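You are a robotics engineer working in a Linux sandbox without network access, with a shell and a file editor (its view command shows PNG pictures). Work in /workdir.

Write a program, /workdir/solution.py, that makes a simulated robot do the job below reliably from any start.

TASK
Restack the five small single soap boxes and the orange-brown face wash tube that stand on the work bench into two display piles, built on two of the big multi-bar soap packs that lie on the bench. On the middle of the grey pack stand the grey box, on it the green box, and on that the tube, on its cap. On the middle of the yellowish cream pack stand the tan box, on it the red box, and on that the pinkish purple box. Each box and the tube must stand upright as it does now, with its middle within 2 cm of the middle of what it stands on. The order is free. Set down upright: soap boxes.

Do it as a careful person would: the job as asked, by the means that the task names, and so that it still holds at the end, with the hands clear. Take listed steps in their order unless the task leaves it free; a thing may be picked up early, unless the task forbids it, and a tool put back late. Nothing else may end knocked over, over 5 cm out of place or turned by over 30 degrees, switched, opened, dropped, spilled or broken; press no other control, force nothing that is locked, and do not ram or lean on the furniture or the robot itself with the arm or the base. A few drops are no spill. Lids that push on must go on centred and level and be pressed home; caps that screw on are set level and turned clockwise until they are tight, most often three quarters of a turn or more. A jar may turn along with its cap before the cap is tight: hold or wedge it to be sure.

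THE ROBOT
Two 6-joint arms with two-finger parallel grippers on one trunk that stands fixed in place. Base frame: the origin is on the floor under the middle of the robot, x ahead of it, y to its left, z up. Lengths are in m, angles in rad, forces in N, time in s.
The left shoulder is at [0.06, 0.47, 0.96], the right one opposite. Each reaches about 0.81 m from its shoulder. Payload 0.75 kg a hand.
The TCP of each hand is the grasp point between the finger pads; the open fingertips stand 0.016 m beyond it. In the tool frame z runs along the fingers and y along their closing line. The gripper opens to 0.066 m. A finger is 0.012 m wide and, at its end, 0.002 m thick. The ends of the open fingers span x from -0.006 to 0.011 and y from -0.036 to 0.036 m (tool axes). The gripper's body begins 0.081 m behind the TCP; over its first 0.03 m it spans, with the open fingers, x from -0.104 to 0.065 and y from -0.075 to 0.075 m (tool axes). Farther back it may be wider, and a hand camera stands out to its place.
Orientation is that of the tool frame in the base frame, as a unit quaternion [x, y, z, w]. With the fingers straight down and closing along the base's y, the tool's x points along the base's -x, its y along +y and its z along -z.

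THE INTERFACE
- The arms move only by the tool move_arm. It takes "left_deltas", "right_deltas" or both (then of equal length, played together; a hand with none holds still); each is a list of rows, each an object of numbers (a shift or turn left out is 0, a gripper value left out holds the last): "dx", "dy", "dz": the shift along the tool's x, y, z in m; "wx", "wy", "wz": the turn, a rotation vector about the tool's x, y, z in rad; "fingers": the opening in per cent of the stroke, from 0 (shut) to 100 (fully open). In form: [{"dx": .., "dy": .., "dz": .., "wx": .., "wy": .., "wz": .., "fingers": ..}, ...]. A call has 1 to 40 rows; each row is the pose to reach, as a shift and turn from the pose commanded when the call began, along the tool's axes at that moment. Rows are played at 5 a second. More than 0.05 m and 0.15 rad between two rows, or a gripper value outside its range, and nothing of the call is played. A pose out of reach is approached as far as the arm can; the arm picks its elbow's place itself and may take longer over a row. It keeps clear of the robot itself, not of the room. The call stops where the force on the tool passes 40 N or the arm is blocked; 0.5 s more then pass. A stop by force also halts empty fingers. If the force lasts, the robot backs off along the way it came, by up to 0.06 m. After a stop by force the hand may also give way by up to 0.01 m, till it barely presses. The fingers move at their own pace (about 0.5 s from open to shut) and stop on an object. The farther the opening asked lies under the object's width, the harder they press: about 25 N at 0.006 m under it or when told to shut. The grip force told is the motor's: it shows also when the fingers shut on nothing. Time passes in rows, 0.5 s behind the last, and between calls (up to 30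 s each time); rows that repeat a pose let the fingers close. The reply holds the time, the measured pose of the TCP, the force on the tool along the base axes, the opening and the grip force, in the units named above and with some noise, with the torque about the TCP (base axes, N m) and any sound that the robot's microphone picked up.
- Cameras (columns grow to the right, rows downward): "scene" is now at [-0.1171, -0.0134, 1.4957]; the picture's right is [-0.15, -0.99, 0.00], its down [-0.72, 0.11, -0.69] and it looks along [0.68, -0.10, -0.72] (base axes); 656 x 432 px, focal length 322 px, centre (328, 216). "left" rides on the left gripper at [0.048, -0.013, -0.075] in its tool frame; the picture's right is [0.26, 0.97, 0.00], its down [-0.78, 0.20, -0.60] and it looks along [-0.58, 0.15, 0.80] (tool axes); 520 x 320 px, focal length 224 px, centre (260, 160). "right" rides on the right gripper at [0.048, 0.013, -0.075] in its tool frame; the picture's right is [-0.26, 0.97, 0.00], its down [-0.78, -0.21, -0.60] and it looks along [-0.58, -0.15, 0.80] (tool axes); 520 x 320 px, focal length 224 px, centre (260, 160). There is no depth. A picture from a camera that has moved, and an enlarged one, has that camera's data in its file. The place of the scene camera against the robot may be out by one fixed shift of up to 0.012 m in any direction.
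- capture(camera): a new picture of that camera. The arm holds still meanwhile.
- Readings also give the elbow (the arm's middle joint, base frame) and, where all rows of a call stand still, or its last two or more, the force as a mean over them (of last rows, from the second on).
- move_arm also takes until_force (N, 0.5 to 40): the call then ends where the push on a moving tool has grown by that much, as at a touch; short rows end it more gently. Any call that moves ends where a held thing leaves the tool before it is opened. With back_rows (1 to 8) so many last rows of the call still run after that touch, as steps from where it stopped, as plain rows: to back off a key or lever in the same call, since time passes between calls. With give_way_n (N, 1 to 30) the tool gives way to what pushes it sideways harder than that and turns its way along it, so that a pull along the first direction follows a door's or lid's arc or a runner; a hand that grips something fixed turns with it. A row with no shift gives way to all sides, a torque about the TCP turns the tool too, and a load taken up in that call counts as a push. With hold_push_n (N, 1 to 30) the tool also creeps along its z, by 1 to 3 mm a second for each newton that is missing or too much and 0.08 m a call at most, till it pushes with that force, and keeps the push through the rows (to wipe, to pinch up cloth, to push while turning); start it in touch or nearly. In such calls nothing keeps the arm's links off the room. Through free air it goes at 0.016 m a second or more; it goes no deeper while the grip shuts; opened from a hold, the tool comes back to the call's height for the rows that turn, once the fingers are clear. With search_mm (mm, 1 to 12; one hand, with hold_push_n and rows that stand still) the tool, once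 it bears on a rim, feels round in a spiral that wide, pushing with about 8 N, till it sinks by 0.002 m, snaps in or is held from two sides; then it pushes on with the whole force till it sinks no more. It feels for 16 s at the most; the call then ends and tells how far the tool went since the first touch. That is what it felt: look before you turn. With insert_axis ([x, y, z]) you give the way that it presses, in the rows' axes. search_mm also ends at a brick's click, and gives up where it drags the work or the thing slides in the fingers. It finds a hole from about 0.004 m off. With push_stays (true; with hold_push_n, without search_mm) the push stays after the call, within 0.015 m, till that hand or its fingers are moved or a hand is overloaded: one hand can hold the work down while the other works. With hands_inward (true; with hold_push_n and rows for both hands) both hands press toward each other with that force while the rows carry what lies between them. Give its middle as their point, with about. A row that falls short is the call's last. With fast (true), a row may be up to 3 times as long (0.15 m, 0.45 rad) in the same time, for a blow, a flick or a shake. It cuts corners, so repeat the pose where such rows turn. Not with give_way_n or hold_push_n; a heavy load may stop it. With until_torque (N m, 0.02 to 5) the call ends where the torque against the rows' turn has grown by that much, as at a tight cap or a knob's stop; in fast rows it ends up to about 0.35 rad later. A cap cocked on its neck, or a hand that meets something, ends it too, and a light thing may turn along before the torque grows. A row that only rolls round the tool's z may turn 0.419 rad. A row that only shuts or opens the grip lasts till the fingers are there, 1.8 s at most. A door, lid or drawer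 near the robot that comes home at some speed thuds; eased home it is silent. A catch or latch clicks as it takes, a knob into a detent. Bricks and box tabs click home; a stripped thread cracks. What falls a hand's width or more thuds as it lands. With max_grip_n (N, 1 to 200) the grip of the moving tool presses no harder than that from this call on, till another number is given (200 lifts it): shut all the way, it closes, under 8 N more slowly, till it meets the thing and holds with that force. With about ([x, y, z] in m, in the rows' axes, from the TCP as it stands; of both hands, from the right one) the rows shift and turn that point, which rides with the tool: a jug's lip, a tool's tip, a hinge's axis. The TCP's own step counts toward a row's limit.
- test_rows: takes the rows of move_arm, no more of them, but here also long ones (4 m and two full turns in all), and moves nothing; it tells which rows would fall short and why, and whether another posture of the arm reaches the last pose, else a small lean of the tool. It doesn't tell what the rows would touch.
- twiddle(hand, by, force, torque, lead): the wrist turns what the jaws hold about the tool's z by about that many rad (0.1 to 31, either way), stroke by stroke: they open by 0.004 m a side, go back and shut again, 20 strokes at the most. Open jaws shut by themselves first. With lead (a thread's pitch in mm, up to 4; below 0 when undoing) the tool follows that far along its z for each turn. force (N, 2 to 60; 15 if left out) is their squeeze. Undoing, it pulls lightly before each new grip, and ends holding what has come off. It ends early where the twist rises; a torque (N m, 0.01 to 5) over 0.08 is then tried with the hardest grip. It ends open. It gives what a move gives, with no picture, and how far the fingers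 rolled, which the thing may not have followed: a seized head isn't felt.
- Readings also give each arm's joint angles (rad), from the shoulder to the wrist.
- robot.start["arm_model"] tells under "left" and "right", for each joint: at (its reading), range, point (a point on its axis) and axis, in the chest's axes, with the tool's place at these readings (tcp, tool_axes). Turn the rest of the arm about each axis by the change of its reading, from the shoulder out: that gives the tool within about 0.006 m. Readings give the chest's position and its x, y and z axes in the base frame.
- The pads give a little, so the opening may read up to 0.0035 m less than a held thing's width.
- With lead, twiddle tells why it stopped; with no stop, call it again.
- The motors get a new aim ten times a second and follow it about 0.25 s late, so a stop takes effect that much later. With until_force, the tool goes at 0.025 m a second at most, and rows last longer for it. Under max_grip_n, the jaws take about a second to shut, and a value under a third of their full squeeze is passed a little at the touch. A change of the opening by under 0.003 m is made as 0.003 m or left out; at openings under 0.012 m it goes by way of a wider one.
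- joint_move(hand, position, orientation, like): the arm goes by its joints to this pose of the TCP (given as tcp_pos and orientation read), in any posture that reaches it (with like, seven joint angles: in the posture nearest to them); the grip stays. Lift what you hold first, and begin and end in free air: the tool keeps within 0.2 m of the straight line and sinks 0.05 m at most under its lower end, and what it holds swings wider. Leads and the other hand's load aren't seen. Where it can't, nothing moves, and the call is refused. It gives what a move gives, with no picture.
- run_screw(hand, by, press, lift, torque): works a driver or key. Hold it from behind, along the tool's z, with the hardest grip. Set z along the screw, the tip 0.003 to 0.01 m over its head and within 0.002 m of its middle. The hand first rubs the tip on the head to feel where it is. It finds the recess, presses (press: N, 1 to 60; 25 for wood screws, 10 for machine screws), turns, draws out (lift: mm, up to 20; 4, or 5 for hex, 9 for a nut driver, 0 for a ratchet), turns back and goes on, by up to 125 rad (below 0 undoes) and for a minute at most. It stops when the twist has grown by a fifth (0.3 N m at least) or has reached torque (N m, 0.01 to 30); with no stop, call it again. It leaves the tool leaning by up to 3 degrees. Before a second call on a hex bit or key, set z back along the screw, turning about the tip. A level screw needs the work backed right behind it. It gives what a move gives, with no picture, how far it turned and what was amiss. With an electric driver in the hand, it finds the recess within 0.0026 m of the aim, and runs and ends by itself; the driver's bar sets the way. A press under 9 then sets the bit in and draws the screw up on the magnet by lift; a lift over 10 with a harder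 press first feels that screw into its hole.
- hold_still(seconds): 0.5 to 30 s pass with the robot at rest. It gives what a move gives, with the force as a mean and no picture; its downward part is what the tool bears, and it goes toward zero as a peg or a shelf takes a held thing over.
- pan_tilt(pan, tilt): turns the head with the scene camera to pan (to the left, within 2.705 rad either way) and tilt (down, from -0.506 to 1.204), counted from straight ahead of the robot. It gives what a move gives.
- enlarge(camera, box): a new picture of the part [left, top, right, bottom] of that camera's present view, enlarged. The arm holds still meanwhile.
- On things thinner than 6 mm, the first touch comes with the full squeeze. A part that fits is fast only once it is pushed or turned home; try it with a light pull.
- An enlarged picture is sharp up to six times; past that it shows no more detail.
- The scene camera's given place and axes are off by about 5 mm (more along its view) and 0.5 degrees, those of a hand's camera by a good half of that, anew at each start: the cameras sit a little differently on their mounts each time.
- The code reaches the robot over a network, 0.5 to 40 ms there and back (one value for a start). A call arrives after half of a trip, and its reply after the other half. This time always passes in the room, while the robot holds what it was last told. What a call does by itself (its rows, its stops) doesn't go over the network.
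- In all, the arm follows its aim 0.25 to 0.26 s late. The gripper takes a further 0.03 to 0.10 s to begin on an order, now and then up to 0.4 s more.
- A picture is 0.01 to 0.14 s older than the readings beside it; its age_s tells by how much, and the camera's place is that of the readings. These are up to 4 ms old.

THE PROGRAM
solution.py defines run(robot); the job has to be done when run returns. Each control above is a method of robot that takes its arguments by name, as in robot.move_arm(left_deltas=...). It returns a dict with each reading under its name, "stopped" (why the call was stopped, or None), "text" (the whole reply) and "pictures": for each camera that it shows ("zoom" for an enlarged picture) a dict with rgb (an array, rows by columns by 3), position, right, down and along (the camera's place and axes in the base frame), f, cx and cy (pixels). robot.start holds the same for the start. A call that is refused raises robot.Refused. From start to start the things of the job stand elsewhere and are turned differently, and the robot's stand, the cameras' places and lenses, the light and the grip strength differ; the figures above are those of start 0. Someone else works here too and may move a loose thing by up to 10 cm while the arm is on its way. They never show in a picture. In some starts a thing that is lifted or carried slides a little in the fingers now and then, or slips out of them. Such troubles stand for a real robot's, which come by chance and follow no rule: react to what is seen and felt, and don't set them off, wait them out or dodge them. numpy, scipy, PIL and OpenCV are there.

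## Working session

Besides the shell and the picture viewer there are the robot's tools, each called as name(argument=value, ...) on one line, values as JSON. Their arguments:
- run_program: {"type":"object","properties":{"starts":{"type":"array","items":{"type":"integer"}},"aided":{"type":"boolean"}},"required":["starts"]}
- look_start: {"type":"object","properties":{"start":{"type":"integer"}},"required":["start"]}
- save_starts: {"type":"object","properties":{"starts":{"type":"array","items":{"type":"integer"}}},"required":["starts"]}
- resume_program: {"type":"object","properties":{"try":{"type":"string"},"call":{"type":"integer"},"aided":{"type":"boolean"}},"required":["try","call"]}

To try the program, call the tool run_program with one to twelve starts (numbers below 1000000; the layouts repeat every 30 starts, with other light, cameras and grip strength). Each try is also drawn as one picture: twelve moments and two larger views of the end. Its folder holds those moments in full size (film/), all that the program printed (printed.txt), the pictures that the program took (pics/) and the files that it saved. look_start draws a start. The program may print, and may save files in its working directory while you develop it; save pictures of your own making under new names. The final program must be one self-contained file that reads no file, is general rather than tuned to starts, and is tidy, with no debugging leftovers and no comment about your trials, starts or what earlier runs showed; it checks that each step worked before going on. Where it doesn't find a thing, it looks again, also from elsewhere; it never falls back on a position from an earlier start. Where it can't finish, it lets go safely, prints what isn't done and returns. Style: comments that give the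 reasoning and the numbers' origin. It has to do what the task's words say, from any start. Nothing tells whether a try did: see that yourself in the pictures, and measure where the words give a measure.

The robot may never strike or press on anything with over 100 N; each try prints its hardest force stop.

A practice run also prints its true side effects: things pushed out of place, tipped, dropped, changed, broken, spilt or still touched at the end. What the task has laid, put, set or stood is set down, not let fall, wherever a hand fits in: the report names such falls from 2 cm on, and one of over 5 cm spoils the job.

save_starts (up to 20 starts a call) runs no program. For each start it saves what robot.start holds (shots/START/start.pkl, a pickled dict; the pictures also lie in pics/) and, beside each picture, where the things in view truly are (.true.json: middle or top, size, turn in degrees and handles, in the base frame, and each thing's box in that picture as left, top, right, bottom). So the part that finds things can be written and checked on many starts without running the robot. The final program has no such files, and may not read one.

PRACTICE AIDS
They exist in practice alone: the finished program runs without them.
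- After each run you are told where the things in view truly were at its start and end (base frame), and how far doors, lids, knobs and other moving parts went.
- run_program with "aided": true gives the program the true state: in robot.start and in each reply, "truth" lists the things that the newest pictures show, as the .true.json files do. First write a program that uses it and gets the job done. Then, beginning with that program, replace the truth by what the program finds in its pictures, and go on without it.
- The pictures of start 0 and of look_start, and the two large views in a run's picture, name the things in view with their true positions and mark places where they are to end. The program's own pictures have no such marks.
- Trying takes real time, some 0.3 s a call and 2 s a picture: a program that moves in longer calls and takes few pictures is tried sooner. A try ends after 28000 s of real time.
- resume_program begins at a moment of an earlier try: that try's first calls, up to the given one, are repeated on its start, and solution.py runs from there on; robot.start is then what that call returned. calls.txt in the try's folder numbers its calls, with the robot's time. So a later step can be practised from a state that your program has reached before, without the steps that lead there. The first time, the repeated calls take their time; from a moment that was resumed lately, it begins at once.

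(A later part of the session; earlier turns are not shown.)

```bash
cd /workdir && cat src/60_handling.py
```

```text
# ---------------------------------------------------------------- taking up and setting down

EMPTY = 0.003       # fingers that shut further hold nothing, not even the tube by its crimp


def heading_of(hand):
    return np.arctan2(-hand[0, 1], hand[1, 1])


class Hand:
    """One arm at work: it looks, grasps, carries and sets down, and checks each of these."""

    def __init__(self, arm, scene):
        self.arm, self.scene = arm, scene
        self.planner = Planner(arm, scene)
        self.load = self.held = None        # the thing in the fingers, and its pose in the tool frame
        self.looks = self.seeks = 0         # how often it has looked to true itself up, and to seek
        # Over its own shoulder the hand is out of the head's view of the bench.
        self.home = frame(arm.links.shoulder + [0.2, 0, 0.2], tool_axes(0, 0))

    def route(self, goal):
        pace = 0.04 if self.load is None else 0.025     # a row lasts 0.2 s
        route = self.planner.route(self.arm.pose, goal, self.load, self.held, pace)
        if route is None:
            raise Trouble(f"the {self.arm.side} hand finds no free way")
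        return route

    def park(self):
        if norm(self.arm.pose[:3, 3] - self.home[:3, 3]) > 0.04:
            self.arm.follow(self.route(self.home), learn=False)     # folded up, it sags less than at work
            self.arm.anchor()

    def edge_away(self):
        """Go 5 cm straight, whichever way leaves the most room."""
        arm, hand = self.arm, self.arm.pose

        def room(way):
            poses = np.array([shifted(hand, far * way) for far in (0.015, 0.03, 0.05)])
            strain, points, radii = arm.body(poses, arm.width)
            gaps = self.planner.gaps(points, radii, self.scene.obstacles())[0]
            return gaps.sum() - max(strain.max() - 1, 0)

        ways = unit(np.array([-hand[:3, 2], UP, UP - hand[:3, 2], self.home[:3, 3] - hand[:3, 3]]))
        arm.straight(shifted(hand, 0.05 * max(ways, key=room)), learn=False)

    def sight(self, thing, wide=False):
        """Find the thing with the hand's camera, and from that where the hand truly is; False if
        it isn't there. If wide, the other things in the picture help to fix the hand's turn."""
        arm, placed = self.arm, self.scene.placed
        view, hand, spread = arm.view(), arm.pose, arm.spread()
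        camera, middle, found = view.pose, hand[:3, 3], []
        things = [thing] + [other for other, _ in placed(thing) if wide
                            and norm(other.position - view.eye) < 0.5
                            and view.holds(view.project(other.position))]

        def poses_of(step):
            return [nudge(other.pose, step, middle) for other in things]

        for lead in things[:3]:
            view.pose = camera
            reach = min(0.05, 2 * (spread[:3].max() + spread[3:].max() * norm(lead.position - middle)))
            seen = track(view, lead, lead.pose, reach, placed(lead), spread, middle)
            step = difference(lead.pose, seen, middle)
            for reaches in ((0.006, 0.003), (0.0015, 0.001)) * wide:
                pairs = list(zip(things, poses_of(step)))
                sights = [(view, other, [pair for pair in pairs if pair[0] is not other]) for other in things]
                step = fit(sights, poses_of, spread, step, reaches)
            change = np.linalg.inv(nudge(np.eye(4), step, middle))
            view.pose = change @ camera
            beliefs, areas = np.array([evidence(view, one, one.pose, placed(one)) for one in things]).T
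            found.append((np.average(beliefs, weights=areas + 1e-6), beliefs[0], change))
            if found[-1][0] > CERTAIN:
                break
        _, belief, change = max(found, key=lambda result: result[0])
        if belief < CONFIRMED:
            return False
        # From close by, the tube's smooth side tells little of how far off and how tilted it is.
        noise = doubt(0.001, 0.005) if len(things) > 1 else doubt(0.001, 0.015) * (6 if thing.is_tube else 1)
        arm.locate(difference(hand, change @ hand), noise)
        view.pose = change @ camera
        learn_print(view, thing, thing.pose, placed(thing))
        if wide:
            self.scene.carve(view, view.scale(thing.position))
        return True

    def look_at(self, thing, heading, lean=0.4):
        self.arm.follow(self.route(self.planner.viewpoint(thing.position, heading, lean, 0.11, thing)))
        self.scene.check_near(thing.position, NEAR)
        if self.sight(thing, wide=True):
            return True
        self.arm.distrust()
        return False

    def true_up(self):
        """Looks at boxes from three sides set the joints' zeros apart, so that the hand's pose
        is known to about 2 mm and half a degree wherever it goes."""
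        shoulder = self.arm.links.shoulder
        boxes = [thing for thing, _ in self.scene.placed() if thing.is_box]
        while self.looks < 3:
            if not boxes:
                raise Trouble(f"the {self.arm.side} hand's camera can't make out any box")
            swing, lean, distance = ((0.9, 0.3, 0.4), (0.0, 0.8, 0.6), (-0.9, 0.5, 0.45))[self.looks]
            box = min(boxes, key=lambda box: abs(norm(box.position - shoulder) - distance))
            if self.look_at(box, bearing(box.position - shoulder) + swing * np.sign(shoulder[1]), lean):
                self.looks += 1
            else:
                boxes.remove(box)

    def seek(self, thing):
        """Look for a thing that the head can't see, from higher than the tube and each time from
        another side. For one that was never seen, the hand goes over its half of the bench."""
        shoulder = self.arm.links.shoulder
        swing, y = np.sign(shoulder[1]) * np.array([(-0.5, 0.1), (0.5, 0.3), (0.0, 0.5)][self.seeks % 3])
        self.seeks += 1
        place = (MID_BENCH[0], y) if thing.last is None else thing.last[:2, 3]
        target = np.r_[place, BENCH_Z + 0.03]
        outlook = self.planner.viewpoint(target, bearing(target - shoulder) + swing, 0.35, 0.22)
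        self.arm.follow(self.route(outlook))
        view = self.arm.view()
        self.scene.find_again(thing, view, lambda *_: view)
        thing.alarms = 2        # the head, which could not find it, won't confirm it either

    def check_load(self):
        """See how the load sits in the fingers. Returns how far (m) it has slid or swung, or None
        if no camera shows it. The hand's camera is too near the tube to see it swing."""
        arm, thing, before, hand = self.arm, self.load, self.held, self.arm.pose
        if arm.width < EMPTY:
            raise Trouble(f"the {thing.name} has slipped out")
        thing.pose = hand @ before
        for by_head in [True] if thing.is_tube else [False, True]:
            view = self.scene.close_up(thing, thing.pose, 0.035) if by_head else arm.view()
            others = self.scene.placed(thing) if by_head else []
            pose = track_in_hand(view, thing, hand, before, others)
            belief, area = evidence(view, thing, pose, others)
            slid = norm(apply(pose, thing.shape.corners) - apply(thing.pose, thing.shape.corners)).max()
            if belief > (CONFIRMED if slid < 0.008 else 0.6) and area > 1e-3:
                thing.pose, self.held = pose, np.linalg.inv(hand) @ pose
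                learn_print(view, thing, pose, others)
                return slid
        return None

    def watch_load(self):
        """Find the load with the head's camera, which also shows what it is to stand on."""
        arm, thing, hand = self.arm, self.load, self.arm.pose
        if thing.is_tube:       # check_load has just done so
            return
        guess, others = hand @ self.held, self.scene.placed(thing)
        view = self.scene.close_up(thing, guess)
        pose = track(view, thing, guess, 0.008, others, arm.spread())
        belief, area = evidence(view, thing, pose, others)
        if belief > CONFIRMED and area > 1e-3:
            arm.locate(difference(guess, pose, hand[:3, 3]), doubt(0.0015, 0.012))
        thing.pose = arm.pose @ self.held

    def scoop(self, thing, goal):
        """A box that lies flat leaves the open fingers 1 mm a side. With the hand rolled, one
        finger comes down 6 mm beside it and pushes it a little; then the other swings down over
        its edge. The hand rolls to the side where it has more room."""
        path = [(0.006, 0.036, 0.25), (0.006, 0.017, 0.25), (-0.003, 0.017, 0.25),
                (-0.005, 0.017, 0.0), (-0.005, 0.0, 0.0)]

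        def stops(across):
            tip = goal[:3, 3] + across * STROKE / 2 + 0.016 * goal[:3, 2]
            return np.array([nudge(goal, np.r_[out * across + rise * UP, roll * np.cross(UP, across)], tip)
                             for out, rise, roll in path])

        def room(poses):
            strain, points, radii = self.arm.body(poses[:3], STROKE)
            gaps = self.planner.gaps(points, radii, self.scene.obstacles(thing))
            return np.min(gaps) - 0.02 * strain.max() ** 4

        for stop in max(stops(goal[:3, 1]), stops(-goal[:3, 1]), key=room):
            self.arm.straight(stop, 0.008)
            self.arm.settle(stop)

    def close_in(self, thing, grasp):
        """From BACK before the grasp, bring the fingers around the thing, looking on the way."""
        arm, tight = self.arm, thing.is_box and abs(grasp[2, 1]) > 0.5
        self.scene.check_near(thing.position, NEAR)
        for back in (0.04, 0.04) if tight else (0.04, 0.0, 0.0):
            # Either camera's word will do: the head's only refines less.
            if not self.sight(thing) and self.scene.still_there(thing) <= CONFIRMED:
                raise Trouble(f"neither camera shows the {thing.name} in its place")
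            stop = thing.pose @ grasp @ frame((0, 0, -back))
            if norm(stop[:3, 3] - arm.pose[:3, 3]) > 0.01:
                arm.straight(stop)
            arm.settle(stop, 0.002 + back / 40)
        if tight:
            self.scoop(thing, thing.pose @ grasp)

    def pick(self, thing, grasp, opening):
        """Take the thing up. If it slides toward the fingertips as it is lifted, set it back and
        take hold again."""
        arm = self.arm
        for retries in (2, 1, 0):
            arm.opening, stand = opening, thing.pose
            arm.follow(self.route(stand @ grasp @ frame((0, 0, -BACK))))
            self.close_in(thing, grasp)
            arm.grip(0.0)
            self.load, self.held = thing, np.linalg.inv(arm.pose) @ thing.pose
            self.check_load()
            arm.straight(shifted(arm.pose, (LIFT + 0.004) * UP), 0.007)     # the load makes the arm sag
            if (self.check_load() or 0) < 0.015 or not retries:
                return
            self.put(stand)

    def carry(self, stand):
        """Bring the load over the stand. False if it has shifted so far that this needs a new plan."""
        arm, thing = self.arm, self.load
        route = self.route(shifted(stand, HOVER * UP) @ np.linalg.inv(self.held))
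        # It is checked once more before it comes over anything, in case it hangs lower by then.
        far = np.flatnonzero(norm(apply(route, self.held[None, :3, 3])[:, 0] - stand[:3, 3]) > 0.11)
        if len(far) > 6:
            arm.follow(self.route(route[far[-1]]))
            if (self.check_load() or 0) > 0.005:
                return False
            route = self.route(route[-1])
        arm.follow(route)
        slid = self.check_load()
        if slid is None:
            raise Trouble(f"no camera shows how the {thing.name} is held")
        return slid < 0.012

    def put(self, stand):
        """Lower the load from over the stand until it rests there, let go and draw back."""
        arm, thing = self.arm, self.load
        for height in (0.02, 0.007):
            if thing.position[2] - stand[2, 3] > height - 0.005:
                self.watch_load()
                goal = shifted(stand, height * UP) @ np.linalg.inv(self.held)
                arm.straight(goal, 0.006)
                arm.settle(goal)
                self.check_load()
        self.scene.check_near(stand[:3, 3], 0.03, thing)
        self.watch_load()
        goal = stand @ np.linalg.inv(self.held)
        arm.settle(shifted(goal, 0.006 * UP))
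        self.touch_down(goal, 0.02)
        thing.pose = stand
        self.let_go()

    def touch_down(self, start, most):
        """Lower the hand from start until the load rests, or by most. The force reading is
        mostly friction; the touch shows as the hand falling behind its aim."""
        for depth in np.arange(0, most, 0.003):
            self.arm.straight(shifted(start, -depth * UP), 0.004, learn=False)
            if self.arm.pose[2, 3] - start[2, 3] + depth > 0.005:
                return

    def let_go(self):
        arm = self.arm
        arm.grip(min(STROKE, arm.width + 0.022))
        self.load = None
        arm.straight(arm.pose @ frame((0, 0, -BACK)))
        arm.opening = STROKE

    def withdraw(self):
        """Take the hand home, unless it holds something. A load that has slipped out is given
        room as if it stood right below, until it has been found."""
        arm, thing = self.arm, self.load
        if thing is not None:
            if arm.width >= EMPTY:
                return
            below = arm.pose @ self.held
            thing.pose = shifted(below, -min(0.05, below[2, 3] - BENCH_Z - thing.size[2] / 2) * UP)
            thing.lose()
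            self.load = None
        for _ in range(3):
            _, points, radii = arm.body(arm.pose[None], arm.width)
            roomy = self.planner.gaps(points, radii, self.scene.obstacles())[0][0] > 0.012
            if roomy and self.planner.route(arm.pose, self.home) is not None:
                break
            self.edge_away()
        arm.opening = STROKE
        self.park()

    def abandon(self):
        """Set the load down on whatever is below it, by touch alone."""
        self.load.pose = self.arm.pose @ self.held
        self.touch_down(self.arm.pose, self.load.position[2] - BENCH_Z)
        self.load.pose = self.arm.pose @ self.held
        self.let_go()
```

```bash
cd /workdir && cat src/70_job.py
```

```text
# ---------------------------------------------------------------- the job

PILES = (("grey pack", "grey box", "green box", "tube"), ("cream pack", "tan box", "red box", "purple box"))
CENTRED = 0.012     # of the 2 cm allowed; the rest is left for the error of seeing it
Plan = namedtuple("Plan", "cost hand thing grasp opening stands stand")


def rests_on(thing, support):
    """The thing's distance from the support's middle if it is on top of it, else None."""
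    if thing is support or thing.pose is None or support.pose is None:
        return None
    foot = thing.position[2] - rest_height(thing, thing.pose[:3, :3])
    top = support.position[2] + rest_height(support, -support.pose[:3, :3])
    off = norm((thing.position - support.position)[:2])
    return off if abs(foot - top) < 0.012 and off < 0.075 else None


def stands_on(thing, support):
    off = rests_on(thing, support)
    return off is not None and off < CENTRED and tilt(thing.pose) < 0.1


def dearer(plan, cost):
    return plan._replace(cost=plan.cost + cost)


def cheapest(plans):
    return min(plans, key=lambda plan: plan.cost)


class Job:
    def __init__(self, robot):
        self.scene = Scene(robot, [Arm(robot, side) for side in ("left", "right")])
        self.hands = [Hand(arm, self.scene) for arm in self.scene.arms]
        self.piles = [[self.scene.things[name] for name in pile] for pile in PILES]
        self.setbacks = 0       # troubles since the last move that worked
        self.tried = []         # the plans begun since then
        self.moves = Counter()  # how often each thing has been moved

    def resting_on(self, support):
        return [thing for thing, _ in self.scene.placed() if rests_on(thing, support) is not None]

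    def open_steps(self):
        """(level, thing, support) for the lowest thing of each pile that isn't in its place."""
        steps = [next(((level, thing, support) for level, (support, thing) in enumerate(zip(pile, pile[1:]))
                       if not stands_on(thing, support)), None) for pile in self.piles]
        return [step for step in steps if step]

    def pile_stands(self, thing, support, above=0.0):
        """Poses on or above the support's middle, and their costs: a box is steadiest in line with a box."""
        yaws = np.arange(48) * np.pi / 24
        middle = support.position + UP * ((support.size[2] + thing.size[2]) / 2 + above)
        stands = nudge(frame(middle, support.pose[:3, :3]), slide(np.c_[0 * yaws, 0 * yaws, yaws]))
        return stands, np.abs(np.sin(yaws)) * (thing.is_box and support.is_box)

    def bench_stands(self, thing, rests=(np.eye(3),), claimed=()):
        """Poses on bare parts of the bench, out of the way of the piles and of the claimed balls,
        and their costs."""
        scene = self.scene
        places = grid(np.arange(0.28, 0.62, 0.03), np.arange(-0.56, 0.57, 0.04), [BENCH_Z + 0.01])
        room = np.minimum(scene.look_up(distance_transform_edt(scene.on_bench) * CELL, places),
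                          scene.look_up(scene.clutter, places))
        for other, where in scene.obstacles(thing):
            room = np.minimum(room, distance_to(other, where, places) - 0.03 * other.is_pack)
        cost = 30 * short_of(0.11, room) + 3 * norm((places - thing.position)[:, :2])
        for points, radii in claimed:
            apart = points - places[:, None]
            apart[..., 2] = np.maximum(apart[..., 2] - thing.size[2], 0)
            cost += 60 * short_of(0.07, (norm(apart) - radii).min(1))
        cost[room < 0.065] = np.inf
        chosen = peaks(-cost, places, 14 // len(rests), 0.055)
        yaws = np.arange(12) * np.pi / 6
        stands = [frame((*places[index, :2], BENCH_Z + rest_height(thing, rest)), turn(yaw * UP) @ rest)
                  for index in chosen for rest in rests for yaw in yaws]
        return np.reshape(stands, (-1, 4, 4)), np.repeat(cost[chosen], len(rests) * len(yaws))

    def plan(self, thing, stands, hands, without=None):
        """The least awkward way to bring the thing from where it is to one of the stands,
        supposing that without were out of the way."""
        others = [pair for pair in self.scene.obstacles(thing) if pair[0] is not without]
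        grasps, best = grasps_of(thing), Plan(np.inf, None, thing, None, None, stands, None)
        for hand in hands:
            take = hand.planner.costs(thing, thing.pose[None], grasps, others)[0] + grasps[2]
            for tried in self.tried:        # what has just failed is not done the same way again
                if tried.hand is hand and tried.thing is thing:
                    take += 3 * (np.linalg.norm(grasps[0] - tried.grasp, axis=(1, 2)) < 0.5)
            usable = np.flatnonzero(np.isfinite(take))
            leave = hand.planner.costs(thing, stands[0], [column[usable] for column in grasps], others, True)
            total = take[usable] + leave + stands[1][:, None]
            if total.min(initial=np.inf) < best.cost:
                row, column = np.unravel_index(total.argmin(), total.shape)
                best = Plan(total.min(), hand, thing, grasps[0][usable[column]], grasps[1][usable[column]],
                            stands, stands[0][row])
        return best

    def by_way_of(self, thing, stopovers, goals):
        """A move to one of the stopovers, with the cost of taking the thing on to the goals included."""
        grasps, others = grasps_of(thing), self.scene.obstacles(thing)
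        onward = np.full(len(stopovers[0]), np.inf)
        for hand in self.hands:
            leave = hand.planner.costs(thing, goals[0], grasps, others, True) + goals[1][:, None] + grasps[2]
            leave = leave.min(0, initial=np.inf)
            usable = np.flatnonzero(leave < leave.min() + 12)
            take = hand.planner.costs(thing, stopovers[0], [column[usable] for column in grasps], others)
            onward = np.minimum(onward, (take + leave[usable]).min(1, initial=np.inf))
        return self.plan(thing, (stopovers[0], stopovers[1] + onward), self.hands)

    def claims(self, but):
        """Balls over the room that the hands will need to take up the boxes that are still to be piled."""
        claimed = []
        for pack, *things in self.piles:
            for level, thing in enumerate(things):
                loose = thing.is_box and thing is not but and thing.pose is not None and on_bench(thing)
                if loose and pack.pose is not None:
                    goals = self.pile_stands(thing, pack, level * thing.size[2])
                    plan = self.plan(thing, goals, self.hands, but)
                    if np.isfinite(plan.cost):
                        poses = [pose @ plan.grasp @ frame((0, 0, -back))
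                                 for pose in (thing.pose, plan.stand) for back in (0, BACK)]
                        _, points, radii = plan.hand.arm.body(np.array(poses), STROKE)
                        claimed.append((points.reshape(-1, 3), np.tile(radii, len(poses))))
        return claimed

    def aside(self, thing):
        """A move that stands the thing on the bench, or first what lies on it. A hand turns a
        thing by a quarter at most, so a box that lies flat or upside down is stood on end first,
        and a tube whose cap points the wrong way is laid down the other way round."""
        for other in self.resting_on(thing):
            return self.aside(other)
        stands = self.bench_stands(thing, claimed=self.claims(thing))
        plan = self.plan(thing, stands, self.hands)
        if np.isfinite(plan.cost):
            return plan
        return self.by_way_of(thing, self.bench_stands(thing, thing.rests[1]), stands)

    def next_move(self, thing, support):
        """Straight to the pile if that is easy; else by way of the bench, with a new grasp;
        else whatever is in the way is set aside. Each extra move costs, the more so if repeated."""
        for other in self.resting_on(thing) + self.resting_on(support):
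            if other is not thing:
                return self.aside(other)
        goals = self.pile_stands(thing, support)
        plans = [self.plan(thing, goals, self.hands)]
        if plans[0].cost > 7:
            upright = tilt(thing.pose) < 0.3
            plan = self.by_way_of(thing, self.bench_stands(thing), goals) if upright else self.aside(thing)
            plans.append(dearer(plan, 3 + 2 * self.moves[thing]))
        for other, _ in self.scene.placed(thing):
            least, movable = cheapest(plans).cost, on_bench(other) and not other.is_pack
            if least > 12 and movable and norm(other.position - thing.position) < 0.25:
                freed = self.plan(thing, goals, self.hands, other).cost + 5 + 4 * self.moves[other]
                if freed < least:
                    plans.append(dearer(self.aside(other), freed))
        return cheapest(plans)

    def fetch(self, steps):
        """Take up the thing that is best moved next. Low levels go first, so that the arms
        need not pass tall piles, and the tube, which topples easily, comes last."""
        plans = []
        for _, thing, support in sorted(steps, key=lambda step: (step[1].is_tube, step[0])):
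            enough = plans and plans[0].cost < (np.inf if thing.is_tube else 5)
            if thing.pose is not None and support.pose is not None and not enough:
                plans.append(dearer(self.next_move(thing, support), 4 * len(plans)))
        if not plans or not np.isfinite(cheapest(plans).cost):
            raise Trouble("nothing that is left can be found and reached")
        plan = cheapest(plans)
        hand, thing = plan.hand, plan.thing
        try:
            heading, looks = heading_of(thing.pose @ plan.grasp), ((0, 0.4), (0.6, 0.7), (-0.6, 0.7))
            if not any(hand.look_at(thing, heading + swing, lean) for swing, lean in looks):
                hand.looks = 0
                raise Trouble(f"the hand's camera does not show the {thing.name} in its place")
            better = self.plan(thing, plan.stands, [hand])      # that look has cleared up the clutter
            plan = better if np.isfinite(better.cost) else plan
        finally:
            self.tried.append(plan)
        hand.pick(thing, plan.grasp, plan.opening)
        self.moves[thing] += 1
        return plan

    def deliver(self, hand, stands):
        """Set the load down on the best of the stands for the way it now sits in the fingers."""
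        thing = hand.load
        for _ in range(4):
            grasp = np.linalg.inv(hand.held)[None], np.array([hand.arm.width + 0.022]), np.zeros(1)
            others = self.scene.obstacles(thing)
            costs = hand.planner.costs(thing, stands[0], grasp, others, True)[:, 0] + stands[1]
            if not np.isfinite(costs).any():
                raise Awkward(f"the {thing.name} can't be set down there as it is held")
            stand = stands[0][costs.argmin()]
            if hand.carry(stand):
                self.scene.check_near(stand[:3, 3], NEAR, thing)
                return hand.put(stand)
        raise Trouble(f"the {thing.name} keeps sliding")

    def unload(self, hand):
        """A load left over from trouble goes on to its pile if it can, else to the bench.
        If that has failed too, it is over a bare place by now, and is set down by touch."""
        thing = hand.load
        if self.setbacks > 4:
            return hand.abandon()
        hand.check_load()
        self.scene.refresh(thing)
        below = next(pile[:pile.index(thing)] for pile in self.piles if thing in pile)
        ready = below and below[0].pose is not None and all(map(stands_on, below[1:], below))
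        if ready and self.resting_on(below[-1]) in ([], [thing]) and self.setbacks < 3:
            with suppress(Awkward):
                return self.deliver(hand, self.pile_stands(thing, below[-1]))
        for rests in thing.rests:
            with suppress(Awkward):
                return self.deliver(hand, self.bench_stands(thing, rests))
        hand.abandon()

    def begin(self):
        """Draw the hands out of the head's view, high over everything, and find the things."""
        for hand in self.hands:
            hand.arm.anchor()
            hand.arm.straight(hand.home, 0.03, learn=False)
        self.scene.aim_head()
        self.scene.first_survey()

    def step(self):
        """One move of one thing. True if there was nothing left to do."""
        if self.scene.filled is None:
            self.begin()
        for hand in self.hands:
            hand.withdraw()
            if hand.load is not None:
                self.unload(hand)
                hand.withdraw()
        self.scene.refresh()
        if not self.open_steps():
            return True
        for hand in self.hands:
            hand.true_up()
            for thing in self.scene.missing():
                with suppress(Trouble):
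                    hand.seek(thing)
            hand.withdraw()
        if self.open_steps():
            plan = self.fetch(self.open_steps())
            self.deliver(plan.hand, plan.stands)
        return False

    def give_up(self):
        for hand in self.hands:
            with suppress(Exception):       # one hand's trouble must not leave the other holding on
                if hand.load is not None and hand.arm.width >= EMPTY:
                    hand.abandon()
                hand.withdraw()
        for pile in self.piles:
            for support, thing in zip(pile, pile[1:]):
                if not stands_on(thing, support):
                    print(f"Not done: the {thing.name} is not seen to stand on the {support.name}.")

    def run(self):
        for _ in range(40):     # six moves do it if nothing is in the way and nothing slips
            try:
                if self.step():
                    print("Both piles stand.")
                    return
                self.setbacks, self.tried = 0, []
            except Exception as trouble:    # a refused call or a useless picture is trouble as well
                print(f"Trouble: {trouble}.")
                self.setbacks += 1
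                if self.setbacks > 6:
                    break
        self.give_up()


def run(robot):
    Job(robot).run()
```

```bash
cd /workdir && cp -r src src_027 && ./build.sh final && python unused.py; awk 'length>110{print FILENAME": "FNR": "length}' solution.py; grep -n -i "truth\|open(\|pickle\|debug\|start [0-9]" solution.py; md5sum solution.py; cat src/40_arm.py src/42_motion.py
```

```text
2041 lines
f8ddfadeb6023a1adb92d1bbca808b34  solution.py
# ---------------------------------------------------------------- the arms

def tool_axes(heading, lean):
    """Fingers leaning from straight down toward the heading, and closing level."""
    return turn(heading * UP) @ turn([0, np.pi - lean, 0])


class Links:
    """An arm's kinematics, from the model that the robot gives of itself."""

    def __init__(self, model, chest):
        points = np.array(model["point"])
        self.shoulder = points[1] + chest
        self.upper = norm(points[3] - points[1])
        self.fore = norm(points[5] - points[3])
        self.hand = norm(model["tcp"] - points[5])
        # The upper arm is cranked: it leans forward by this much when its joint reads zero.
        self.crank = np.arccos(unit(points[3] - points[1])[2]) * np.sign(
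            np.cross(UP, points[3] - points[1]) @ model["axis"][1]) - model["at"][1]
        self.low, self.high = np.delete(model["range"], 2, axis=0).T

    def solve(self, poses):
        """Joint angles (elbow up, wrist bent down), elbow and wrist for a stack of tool poses."""
        wrist = poses[..., :3, 3] - self.hand * poses[..., :3, 2]
        x, y, z = np.moveaxis(wrist - self.shoulder, -1, 0)
        swing, stretch = np.arctan2(y, x), np.sqrt(x * x + y * y + z * z)
        bend = np.arccos(np.clip((stretch ** 2 - self.upper ** 2 - self.fore ** 2)
                                 / (2 * self.upper * self.fore), -1, 1))
        lift = np.arctan2(np.hypot(x, y), z) - np.arctan2(self.fore * np.sin(bend),
                                                          self.upper + self.fore * np.cos(bend))
        swung = turn(swing[..., None] * UP)
        elbow = self.shoulder + self.upper * (swung @ turn(lift[..., None] * [0, 1, 0]))[..., 2]
        local = np.swapaxes(swung @ turn((lift + bend)[..., None] * [0, 1, 0]), -1, -2) @ poses[..., :3, :3]
        angles = np.stack([swing, lift - self.crank, bend + self.crank,
                           np.arctan2(local[..., 1, 2], local[..., 0, 2]),
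                           np.arccos(np.clip(local[..., 2, 2], -1, 1)),
                           np.arctan2(local[..., 2, 1], -local[..., 2, 0])], -1)
        return angles, elbow, wrist

    def forward(self, angles):
        swing, lift, bend, roll, pitch, spin = angles
        upper = turn(swing * UP) @ turn([0, lift + self.crank, 0])
        fore = upper @ turn([0, bend - self.crank, 0])
        axes = fore @ turn(roll * UP) @ turn([0, pitch, 0]) @ turn(spin * UP)
        return frame(self.shoulder + self.upper * upper[:, 2] + self.fore * fore[:, 2]
                     + self.hand * axes[:, 2], axes)


# A joint stays put while its aim lies within PLAY of its angle plus SAG. Both were measured
# by jogging the arms (rad; swing, lift, bend, roll, pitch, spin) and are refined on the way.
SAG = np.array([0.0, -0.017, -0.007, 0.0, 0.0, 0.0])
PLAY = np.array([0.002, 0.017, 0.009, 0.003, 0.004, 0.004])
SAG_RANGE = np.array([0.012, 0.03, 0.025, 0.025, 0.025, 0.025])     # how far posture and load change it
# The hand is not where it is read because each joint's zero is off (rad), the head's camera
# is shifted against the robot, and the hand's camera against the hand (m). This is by how much.
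ERRORS = np.r_[0.025, 0.012, 0.012, 0.06, 0.04, 0.06, 0.01, 0.01, 0.003, 0.003, 0.003, 0.003]
DRIFT = np.r_[[0.001] * 3, [0.002] * 3, [0.0007] * 3, [0.0] * 3]    # from look to look: the links flex
STROKE = 0.066      # of the fingers
ROW_KEYS = "dx", "dy", "dz", "wx", "wy", "wz"
# From shoulder to wrist the straight arm measures 0.606 m. Beyond this, the joints' friction
# alone reads as nearly the 40 N at which a move is stopped.
STRETCH = 0.585


def hand_balls():
    """Balls (x, y, z, radius; tool axes) that cover the gripper, the fingers as when shut."""
    fingers = [(x, side * thick / 2, z, max(thick / 2, 0.004))
               for z, wide, thick in ((0.012, 0.007, 0.004), (0.0, 0.010, 0.007), (-0.012, 0.013, 0.011),
                                      (-0.025, 0.016, 0.014), (-0.04, 0.022, 0.02), (-0.06, 0.025, 0.025))
               for x in (0.002 - wide + thick / 2, 0.002 + wide - thick / 2) for side in (-1, 1)]
    rail = [(x, y, -0.096, 0.018) for x in (-0.014, 0.014) for y in span(0.06, 0.03)]
    camera = [(0.052, y, -0.08, 0.019) for y in (-0.01, 0.01)]
    mount = [(-0.077, 0, -0.11, 0.035)]
    wrist = [(0, 0, -0.13, 0.04), (0, 0, -0.165, 0.045), (0, 0, -0.2, 0.055)]
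    return np.array(fingers + rail + camera + mount + wrist), len(fingers)


BALLS, FINGER_BALLS = hand_balls()


class Arm:
    """Moves one arm along true poses, in spite of its friction and its crooked readings."""

    def __init__(self, robot, side):
        self.robot, self.side = robot, side
        self.links = Links(robot.start["arm_model"][side], np.array(robot.start["chest position"]))
        self.errors, self.covariance = np.zeros(12), np.diag(ERRORS ** 2)
        self.sag, self.play, self.way = SAG.copy(), PLAY.copy(), np.zeros(6)
        self.opening = STROKE
        self.aim = None         # the pose last commanded, while it is known
        self.take(robot.start)

    def take(self, reply):
        self.read = frame(reply[self.side + "_tcp_pos"],
                          Rotation.from_quat(reply[self.side + "_orientation"]).as_matrix())
        self.angles = self.links.solve(self.read)[0]
        self.width, self.joints = reply[self.side + "_grip_width"], list(reply[self.side + "_joint angles"])

    def pose_with(self, errors):
        return shifted(self.links.forward(self.angles + errors[:6]), errors[6:9])

    @property
    def pose(self):
        return self.pose_with(self.errors)

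    def slopes(self):
        """How the hand's pose, as its camera tells it, changes with each of the errors."""
        poses = [self.pose_with(errors) @ frame(errors[9:]) for errors in self.errors + 1e-5 * np.eye(13, 12)]
        return np.array([difference(poses[-1], pose) for pose in poses[:-1]]).T / 1e-5

    def spread(self):
        """How far off the hand's pose may still be."""
        slopes = self.slopes()
        return np.sqrt(np.diag(slopes @ self.covariance @ slopes.T)) + doubt(0.002, 0.008)

    def locate(self, step, noise):
        """A camera shows the hand that step away from where it was thought to be (Kalman filter)."""
        slopes, covariance = self.slopes(), self.covariance + np.diag(DRIFT ** 2)
        gain = covariance @ slopes.T @ np.linalg.inv(slopes @ covariance @ slopes.T + np.diag(noise ** 2))
        self.errors = self.errors + gain @ step
        self.covariance = covariance - gain @ slopes @ covariance

    def distrust(self):
        """A camera does not show what it should: the errors may not be as they were thought."""
        self.covariance = 0.7 * self.covariance + 0.3 * np.diag(ERRORS ** 2)

    def solve(self, poses):
        """The joints' readings, the elbow and the wrist when the hand is truly at these poses."""
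        shift = self.errors[6:9]
        angles, elbow, wrist = self.links.solve(frame(-shift) @ poses)
        return angles - self.errors[:6], elbow + shift, wrist + shift

    def body(self, poses, openings):
        """For a stack of tool poses: the strain on the reach (0 at ease, over 1 beyond it),
        and the middles and radii of balls that cover hand and forearm."""
        angles, elbow, wrist = self.solve(poses)
        reach = wrist - self.links.shoulder - self.errors[6:9]
        spare = np.minimum(angles - self.links.low, self.links.high - angles).min(-1)
        # With the wrist straight (pitch 0), rolled over or above the shoulder, joints would whirl about.
        strain = np.maximum(0, 1 + np.max([(norm(reach) - STRETCH) / 0.04,
                                           (0.06 - spare) / 0.15, (0.25 - angles[:, 4]) / 0.3,
                                           (np.abs(angles[:, 3]) - 2.5) / 0.4,
                                           (0.14 - np.hypot(reach[:, 0], reach[:, 1])) / 0.05], axis=0))
        local = np.tile(BALLS[:, :3], (len(poses), 1, 1))
        local[:, :FINGER_BALLS, 1] += np.sign(BALLS[:FINGER_BALLS, 1]) * np.reshape(openings, (-1, 1)) / 2
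        forearm = wrist[:, None] + np.arange(1, 7)[:, None] / 6 * (elbow - wrist)[:, None]
        radii = np.r_[BALLS[:, 3], 0.055, [0.045] * 5]
        return strain, np.concatenate([apply(poses, local), forearm], 1), radii

    def mask_in(self, view):
        """Mark what the arm hides from the head. Its thick parts are grey where the light falls
        on them, so they are marked whatever their colour."""
        _, (points,), radii = self.body(self.pose[None], self.width)
        upper_arm = np.linspace(points[-1], self.links.shoulder, 8)
        view.mask_robot(view.discs(points, radii + 0.04) | view.discs(upper_arm, [0.08] * 8),
                        view.discs(points[FINGER_BALLS:], radii[FINGER_BALLS:]))

    def view(self):
        """A picture from the hand's camera, which sees freely between the fingertips and past them."""
        picture = self.robot.capture(camera=self.side)["pictures"][self.side]
        view = View(picture, self.pose @ frame(self.errors[9:]) @ np.linalg.inv(self.read))
        fingers = np.zeros(view.size[::-1], np.uint8)
        wedge = np.array([(x, y, z) for x, z in ((0.016, 0.018), (-0.012, 0.018), (-0.045, -0.07))
                          for y in (self.width / 2 - 0.003, 0.2)])      # a finger, with 3 to 5 mm to spare
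        for side in (-1, 1):
            cv2.fillConvexPoly(fingers, view.hull(apply(self.pose, wedge * [1, side, 1])), 1)
        view.mask_robot(fingers)
        return view

    def anchor(self):
        """Rows count from the commanded pose, which no reading tells: command one outright.
        Where that is refused, the pose that would hold the arm as it stands is a close guess."""
        self.aim, self.way = self.links.forward(self.within_range(self.angles + self.sag)), np.zeros(6)
        orientation = Rotation.from_matrix(self.aim[:3, :3]).as_quat().tolist()
        with suppress(self.robot.Refused):
            self.take(self.robot.joint_move(hand=self.side, position=self.aim[:3, 3].tolist(),
                                            orientation=orientation, like=self.joints))

    def within_range(self, angles):
        return np.clip(angles, self.links.low + 0.02, self.links.high - 0.02)

    def play_rows(self, aims):
        """Command these poses, a row each; steps over a row's 0.05 m and 0.15 rad are divided."""
        poses = [self.aim]
        for aim in aims:
            last, step = poses[-1], difference(poses[-1], aim)
            parts = int(max(norm(step[:3]) / 0.048, norm(step[3:]) / 0.13)) + 1
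            poses += [nudge(last, step * (part + 1) / parts) for part in range(parts)]
        for first in range(1, len(poses), 40):
            some = poses[first:first + 40]
            rows = [dict(zip(ROW_KEYS, difference(np.eye(4), local).tolist()),
                         fingers=float(100 * self.opening / STROKE))
                    for local in np.linalg.inv(self.aim) @ some]
            reply = self.robot.move_arm(**{self.side + "_deltas": rows})
            self.take(reply)
            self.aim = some[-1]
            # Friction and a load leave the outstretched hand up to 0.05 m and 0.1 rad behind its aim.
            behind = difference(self.read, self.aim)
            astray = norm(behind[:3]) > 0.07 or norm(behind[3:]) > 0.17
            if reply["stopped"] or astray or "out of reach" in reply["text"]:
                self.anchor()       # the robot has changed the aim
            if reply["stopped"] or astray:
                raise Trouble(f"the {self.side} arm fell short ({reply['stopped'] or 'it does not follow'})")

    def follow(self, poses, learn=True):
        """Pass through the poses, a row each. Each joint's aim leads by its play, on the side
        that it is moving to. In free air, what is left over teaches sag and play."""
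        there, aim = self.angles, self.links.solve(self.aim)[0]
        way, aims = np.zeros(6), []
        for angles in self.solve(np.array(poses))[0]:
            moves = np.abs(angles - there) > 0.0015
            way = np.where(moves, np.sign(angles - there), way)
            there = np.where(moves, angles, there)
            aim = np.where(moves, there + self.sag + way * self.play, aim)
            aims.append(self.links.forward(self.within_range(aim)))
        self.play_rows(aims + aims[-1:])
        if learn:
            # After a reversal, half of the miss is put down to the play, which was crossed twice.
            change = (way * self.way < 0) * way * (there - self.angles) / 4
            self.play = np.clip(self.play + change, 0.4 * PLAY, 1.7 * PLAY)
            sag = np.where(way != 0, aim - self.angles - way * self.play, self.sag)
            self.sag = np.clip(sag, SAG - SAG_RANGE, SAG + SAG_RANGE)
        self.way = np.where(way != 0, way, self.way) * learn

    def straight(self, goal, pace=0.012, learn=True):
        """Go straight to goal, by pace metres a row."""
        start, step = self.pose, difference(self.pose, goal)
        rows = int(max(norm(step[:3]), 0.25 * norm(step[3:])) / pace) + 1
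        self.follow([nudge(start, step * (row + 1) / rows) for row in range(rows)], learn)

    def settle(self, goal, within=0.002):
        """Correct until the hand is within that many metres, and ten times as many rad, of goal."""
        for _ in range(4):
            miss = difference(self.pose, goal)
            if max(norm(miss[:3]), norm(miss[3:]) / 10) < within:
                return
            self.straight(goal, 0.008)
        if norm(self.pose[:3, 3] - goal[:3, 3]) > 0.006:
            raise Trouble(f"the {self.side} hand is held back")

    def grip(self, opening):
        self.opening = opening
        self.play_rows([self.aim] * 2)
```

```bash
cd /workdir && cat src/50_planning.py
```

```text
# ---------------------------------------------------------------- planning

BACK = 0.07         # the fingers come and go along themselves over this length
LIFT = 0.03         # things are lifted this far, and checked, before they are carried off
HOVER = 0.055       # and brought in this high: one that slides leaves the fingers within 0.05 m
NEAR = 0.16         # what stands this near a thing may meet the hand that takes it
ROOM = 0.025        # wanted around the robot on its way: it cuts corners and sags


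def short_of(wanted, value):
    return np.maximum(wanted - value, 0)


def grasps_of(thing):
    """Tool poses in the thing's frame, with the opening and the cost of each. The fingers close
    near its centre of mass and so deep that it may slide some way, across its y if they can."""
    leans = np.arange(-24, 24) * np.pi / 24
    across_x, across_y, across_z = turn(np.pi / 2 * UP), np.eye(3), turn([np.pi / 2, 0, 0])
    if thing.is_tube:
        # At heights of 0.07 to 0.11 m it is 36 to 23 mm thick. Across its x it fits the fingers
        # only low down, where it is 50 mm wide, and only if they come from the side. Where it
        # lies rolled over, fingers that stay level keep off the bench.
        kinds = [((0, 0, z), across_y, leans, opening, cost)
                 for z, opening, cost in ((-0.015, STROKE, 0.0), (0.005, STROKE, 0.3), (0.025, 0.06, 1.5))]
        kinds += [((0, y, -0.012), turn(roll * UP) @ across_x, leans[np.abs(np.sin(leans)) > 0.7], STROKE,
                   2.5 + 200 * abs(y) + 2 * abs(roll))
                  for y, roll in grid(span(0.006, 0.006), span(0.25, 0.25))]
    else:       # the narrow opening leaves 9 mm a side, for close neighbours
        kinds = [((x, 0, z), across_y, leans, opening, 130 * abs(z) + 110 * abs(x) + 70 * (STROKE - opening))
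                 for x in span(0.018, 0.018) for z in (0, 0.012) for opening in (STROKE, 0.055)]
        kinds += [((x, -side * 0.008, 0), across_z, leans[side * np.cos(leans) > 0.5], STROKE, 60 * abs(x))
                  for x in span(0.018, 0.018) for side in (-1, 1)]      # for a box that lies flat
    grasps = [(frame(place, axes @ tool_axes(half, sign * lean)), opening, cost)
              for place, axes, some, opening, cost in kinds
              for half, sign in ((0, 1), (np.pi, -1)) for lean in some]
    return tuple(map(np.array, zip(*grasps)))


class Planner:
    """Finds grasps, places and ways for one arm among what the scene holds."""

    def __init__(self, arm, scene):
        self.arm, self.scene = arm, scene

    def gaps(self, points, radii, others):
        """Least distance from each set of balls to the bench, the walls and the others,
        and to the clutter, whose height is only known to be no more than is mapped."""
        right, left = self.scene.walls      # the wall stands right at the bench's right end
        _, y, z = np.moveaxis(points, -1, 0)
        solid = np.min([z - BENCH_Z + 0.005, left + 0.1 - y, y - right], axis=0)
        for other, where in others:
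            near = norm(points - where[:3, 3]) < 0.2
            solid[near] = np.minimum(solid[near], distance_to(other, where, points[near]))
        clutter = self.scene.look_up(self.scene.clutter, points)
        return (solid - radii).min(-1), (clutter - radii).min(-1)

    def hidden(self, points, radii, spots, eye):
        """For each set of balls, the share of its spots that they hide from eye."""
        rays = unit(eye - spots)
        along = np.einsum("nsk,nbk->nsb", rays, points) - (rays * spots).sum(-1)[..., None]
        beside = ((points[:, None] - spots[:, :, None]) ** 2).sum(-1) - along ** 2
        return ((beside < radii ** 2) & (along > 0)).any(-1).mean(-1)

    def costs(self, thing, stands, grasps, others, watched=False):
        """How awkward it is to take up or set down the thing, for each stand (rows) and grasp
        (columns); infinite where it can't be done. If watched, the head has to see the thing."""
        local, openings = grasps[:2]
        costs = np.full((len(stands), len(local)), np.inf)
        # The fingers close level and point downward, if need be with the hand's camera above them.
        x, y, z = np.moveaxis(np.einsum("sk,gkj->sgj", stands[:, 2, :3], local[:, :3, :3]), -1, 0)
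        pairs = np.argwhere((np.abs(y) < 0.35) & (z < -0.05) & (x < 0.72))
        for first in range(0, len(pairs), 1000):
            rows, columns = pairs[first:first + 1000].T
            costs[rows, columns] = self.awkwardness(thing, stands[rows], stands[rows] @ local[columns],
                                                    openings[columns], others, watched)
        return costs

    def awkwardness(self, thing, stands, hands, openings, others, watched):
        """The cost of each of these tool poses at the thing on its stand, and of the ways to and
        from it. An easy one costs under 1, and one with 1 cm of room about 4. With 4 mm, twice
        the error of the hand's pose, it is ruled out."""
        strain, gap, clutter = np.zeros(len(hands)), np.ones(len(hands)), np.ones(len(hands))
        for rise, back in ((HOVER if watched else LIFT, 0), (0, BACK), (0, BACK / 2), (0, 0)):
            alive = np.flatnonzero((strain <= 1.2) & (gap > 0.004))
            poses = frame(rise * UP) @ hands[alive] @ frame((0, 0, -back))
            more, points, radii = self.arm.body(poses, openings[alive])
            gaps = self.gaps(points, radii, others)
            strain[alive], gap[alive] = np.maximum(strain[alive], more), np.minimum(gap[alive], gaps[0])
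            clutter[alive] = np.minimum(clutter[alive], gaps[1])
        # The gripper's body has to clear the thing itself.
        local = apply(np.linalg.inv(stands[alive]), points[:, FINGER_BALLS:])
        own_gap = (distance_to(thing, np.eye(4), local) - radii[FINGER_BALLS:]).min(-1)
        gap[alive] = np.minimum(gap[alive], own_gap)
        cost = 3 * strain ** 2 + 3 * strain ** 8 + 0.5 * (1 + hands[:, 2, 2])
        cost += (short_of(0.022, gap) / 0.007) ** 2 + (short_of(0.018, clutter) / 0.007) ** 2
        # The hand's camera should look at a slant: from straight above it sees one face only.
        cost += 6 * short_of(hands[:, 2, 0], -0.25) + 20 * short_of(hands[:, 2, 0], 0.3)
        if watched:
            eye, spots = self.scene.plain.eye, apply(stands[alive], thing.spots[::len(thing.spots) // 12])
            cost[alive] += 6 * self.hidden(points, radii, spots, eye) ** 2
            if thing.is_tube:   # its swing in the fingers shows best along their closing line
                cost += 3 * np.cross(hands[:, :3, 1], unit(hands[:, :3, 3] - eye))[:, 2] ** 2
        return np.where((strain <= 1.2) & (gap > 0.004), cost, np.inf)

    def viewpoint(self, target, heading, lean, distance, thing=None):
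        """A roomy pose, with about that heading, lean and distance, that has the target (where
        the thing stands) in plain view."""
        choices = grid(span(3.0, 0.3), [0.1, 0.35, 0.6, 0.85], distance + np.arange(4) * 0.03)
        poses = np.array([frame(target, tool_axes(heading + swing, slant)) @ frame((0.035, 0, -back))
                          for swing, slant, back in choices])
        strain, points, radii = self.arm.body(poses, STROKE)
        gap, clutter = self.gaps(points, radii, self.scene.obstacles())
        sight = np.linspace(target, apply(poses, np.array([[0.048, 0, -0.075]]))[:, 0], 12, axis=1)
        free = self.gaps(sight, 0.0, self.scene.placed(thing))[0]
        cost = (np.abs(choices[:, 0]) + np.abs(choices[:, 1] - lean) + 8 * choices[:, 2] + strain ** 2
                + 100 * (short_of(0.05, gap) + short_of(0.03, clutter) + short_of(0.025, free)))
        cost[(strain > 0.8) | (gap < 0.03)] = np.inf
        if not np.isfinite(cost.min()):
            raise Trouble(f"the {self.arm.side} hand has no place to look from")
        return poses[cost.argmin()]

    def station(self, pose):
        """A pose as the wrist's place and the tool's heading, roll and pitch. Blending these keeps
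        the wrist within reach and a held thing upright."""
        wrist = pose[:3, 3] - self.arm.links.hand * pose[:3, 2]
        heading, roll, pitch = Rotation.from_matrix(pose[:3, :3]).as_euler("ZXY")
        swing = bearing(wrist - self.arm.links.shoulder)
        heading = swing + (heading - swing + np.pi) % (2 * np.pi) - np.pi   # as the wrist can turn to it
        return np.r_[wrist, heading, roll, pitch % (2 * np.pi)]

    def poses_along(self, stations, pace):
        """Poses through the stations, at most pace metres apart, starting and ending gently."""
        steps = np.diff(stations, axis=0)
        lengths = np.r_[0, np.cumsum(norm(steps[:, :3]) + 0.2 * norm(steps[:, 3:]) + 1e-9)]
        count = int(lengths[-1] / pace) + 5
        speeds = np.minimum(np.minimum(np.arange(count) + 1, count - np.arange(count)), 5)
        marks = np.cumsum(speeds) / speeds.sum() * lengths[-1]
        blend = np.array([np.interp(marks, lengths, column) for column in stations.T]).T
        poses = np.tile(np.eye(4), (count, 1, 1))
        poses[:, :3, :3] = Rotation.from_euler("ZXY", blend[:, 3:]).as_matrix()
        poses[:, :3, 3] = blend[:, :3] + self.arm.links.hand * poses[:, :3, 2]
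        return poses

    def detours(self, ends):
        """Lists of stations from one end to the other, the shortest first: up, drawn in
        toward the shoulder and across, turning on the way, before it or after it."""
        shoulder, ways = self.arm.links.shoulder, [ends]
        rises = -0.06, -0.03, 0, 0.02, 0.04, 0.07, 0.1, 0.14, 0.18, 0.24    # the piles get 0.36 m tall
        for rise, radius in grid(rises, (0.6, 0.48, 0.38, 0.28)):
            up = ends.copy()
            up[:, 2] = np.maximum(ends[:, 2], ends[:, 2].max() + rise)
            out = up[:, :2] - shoulder[:2]
            length = norm(out)[:, None]
            most = np.sqrt(np.maximum((STRETCH - 0.02) ** 2 - (up[:, 2:3] - shoulder[2]) ** 2, 0.04))
            up[:, :2] = shoulder[:2] + unit(out) * np.minimum(length, most)
            near = up.copy()
            near[:, :2] = shoulder[:2] + unit(out) * np.minimum(np.minimum(length, most), radius)
            for middle in ([], [np.r_[near[0, :3], near[1, 3:]]], [np.r_[near[1, :3], near[0, 3:]]]):
                ways.append(np.array([ends[0], up[0], near[0], *middle, near[1], up[1], ends[1]]))
                ways.append(np.array([ends[0], near[0], *middle, near[1], ends[1]]))
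        return sorted(ways, key=lambda way: norm(np.diff(way, axis=0) * [1, 1, 1, 0.2, 0.2, 0.2]).sum())

    def route(self, start, goal, load=None, held=None, pace=0.035):
        """Poses from start to goal with room all along, or None. A load rides at held in the hand."""
        others, best = self.scene.obstacles(load), (-np.inf, None)
        for way in self.detours(np.array([self.station(start), self.station(goal)])):
            poses = np.r_[start[None], self.poses_along(way, 0.02)]
            strain, points, radii = self.arm.body(poses, STROKE if load is None else self.arm.width)
            if strain.max() > max(1.0, strain[0], strain[-1]) + 0.05:
                continue
            rooms = np.array(self.gaps(points, radii, others))
            gap = rooms[0]
            if load is not None:    # it is given room to slide as well
                corners = load.shape.corners[::4 if load.is_tube else 1]
                spots = apply(poses @ held, np.r_[load.spots[::3], corners])
                hanging, slid = (self.gaps(spots - depth * UP, 0.0, others) for depth in (0, HOVER - ROOM))
                gap, rooms = np.minimum(gap, hanging[0]), np.min([rooms, hanging, slid], axis=0)
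            # Near its ends a way can't have more room than they have.
            gone = np.r_[0, np.cumsum(norm(np.diff(poses[:, :3, 3], axis=0)))]
            wanted = np.minimum(rooms[:, :1] + 0.15 * gone, rooms[:, -1:] + 0.15 * (gone[-1] - gone))
            spare = (rooms - np.minimum(ROOM, wanted)).min(1)
            score = min(spare[0], 0) + 0.5 * min(spare[1] + 0.005, 0)
            if gap.min() > min(0.004, gap[0], gap[-1]) - 0.001 and score > best[0]:
                best = score, way
            if best[0] > -0.002:
                break
        return None if best[1] is None else self.poses_along(best[1], pace)
```

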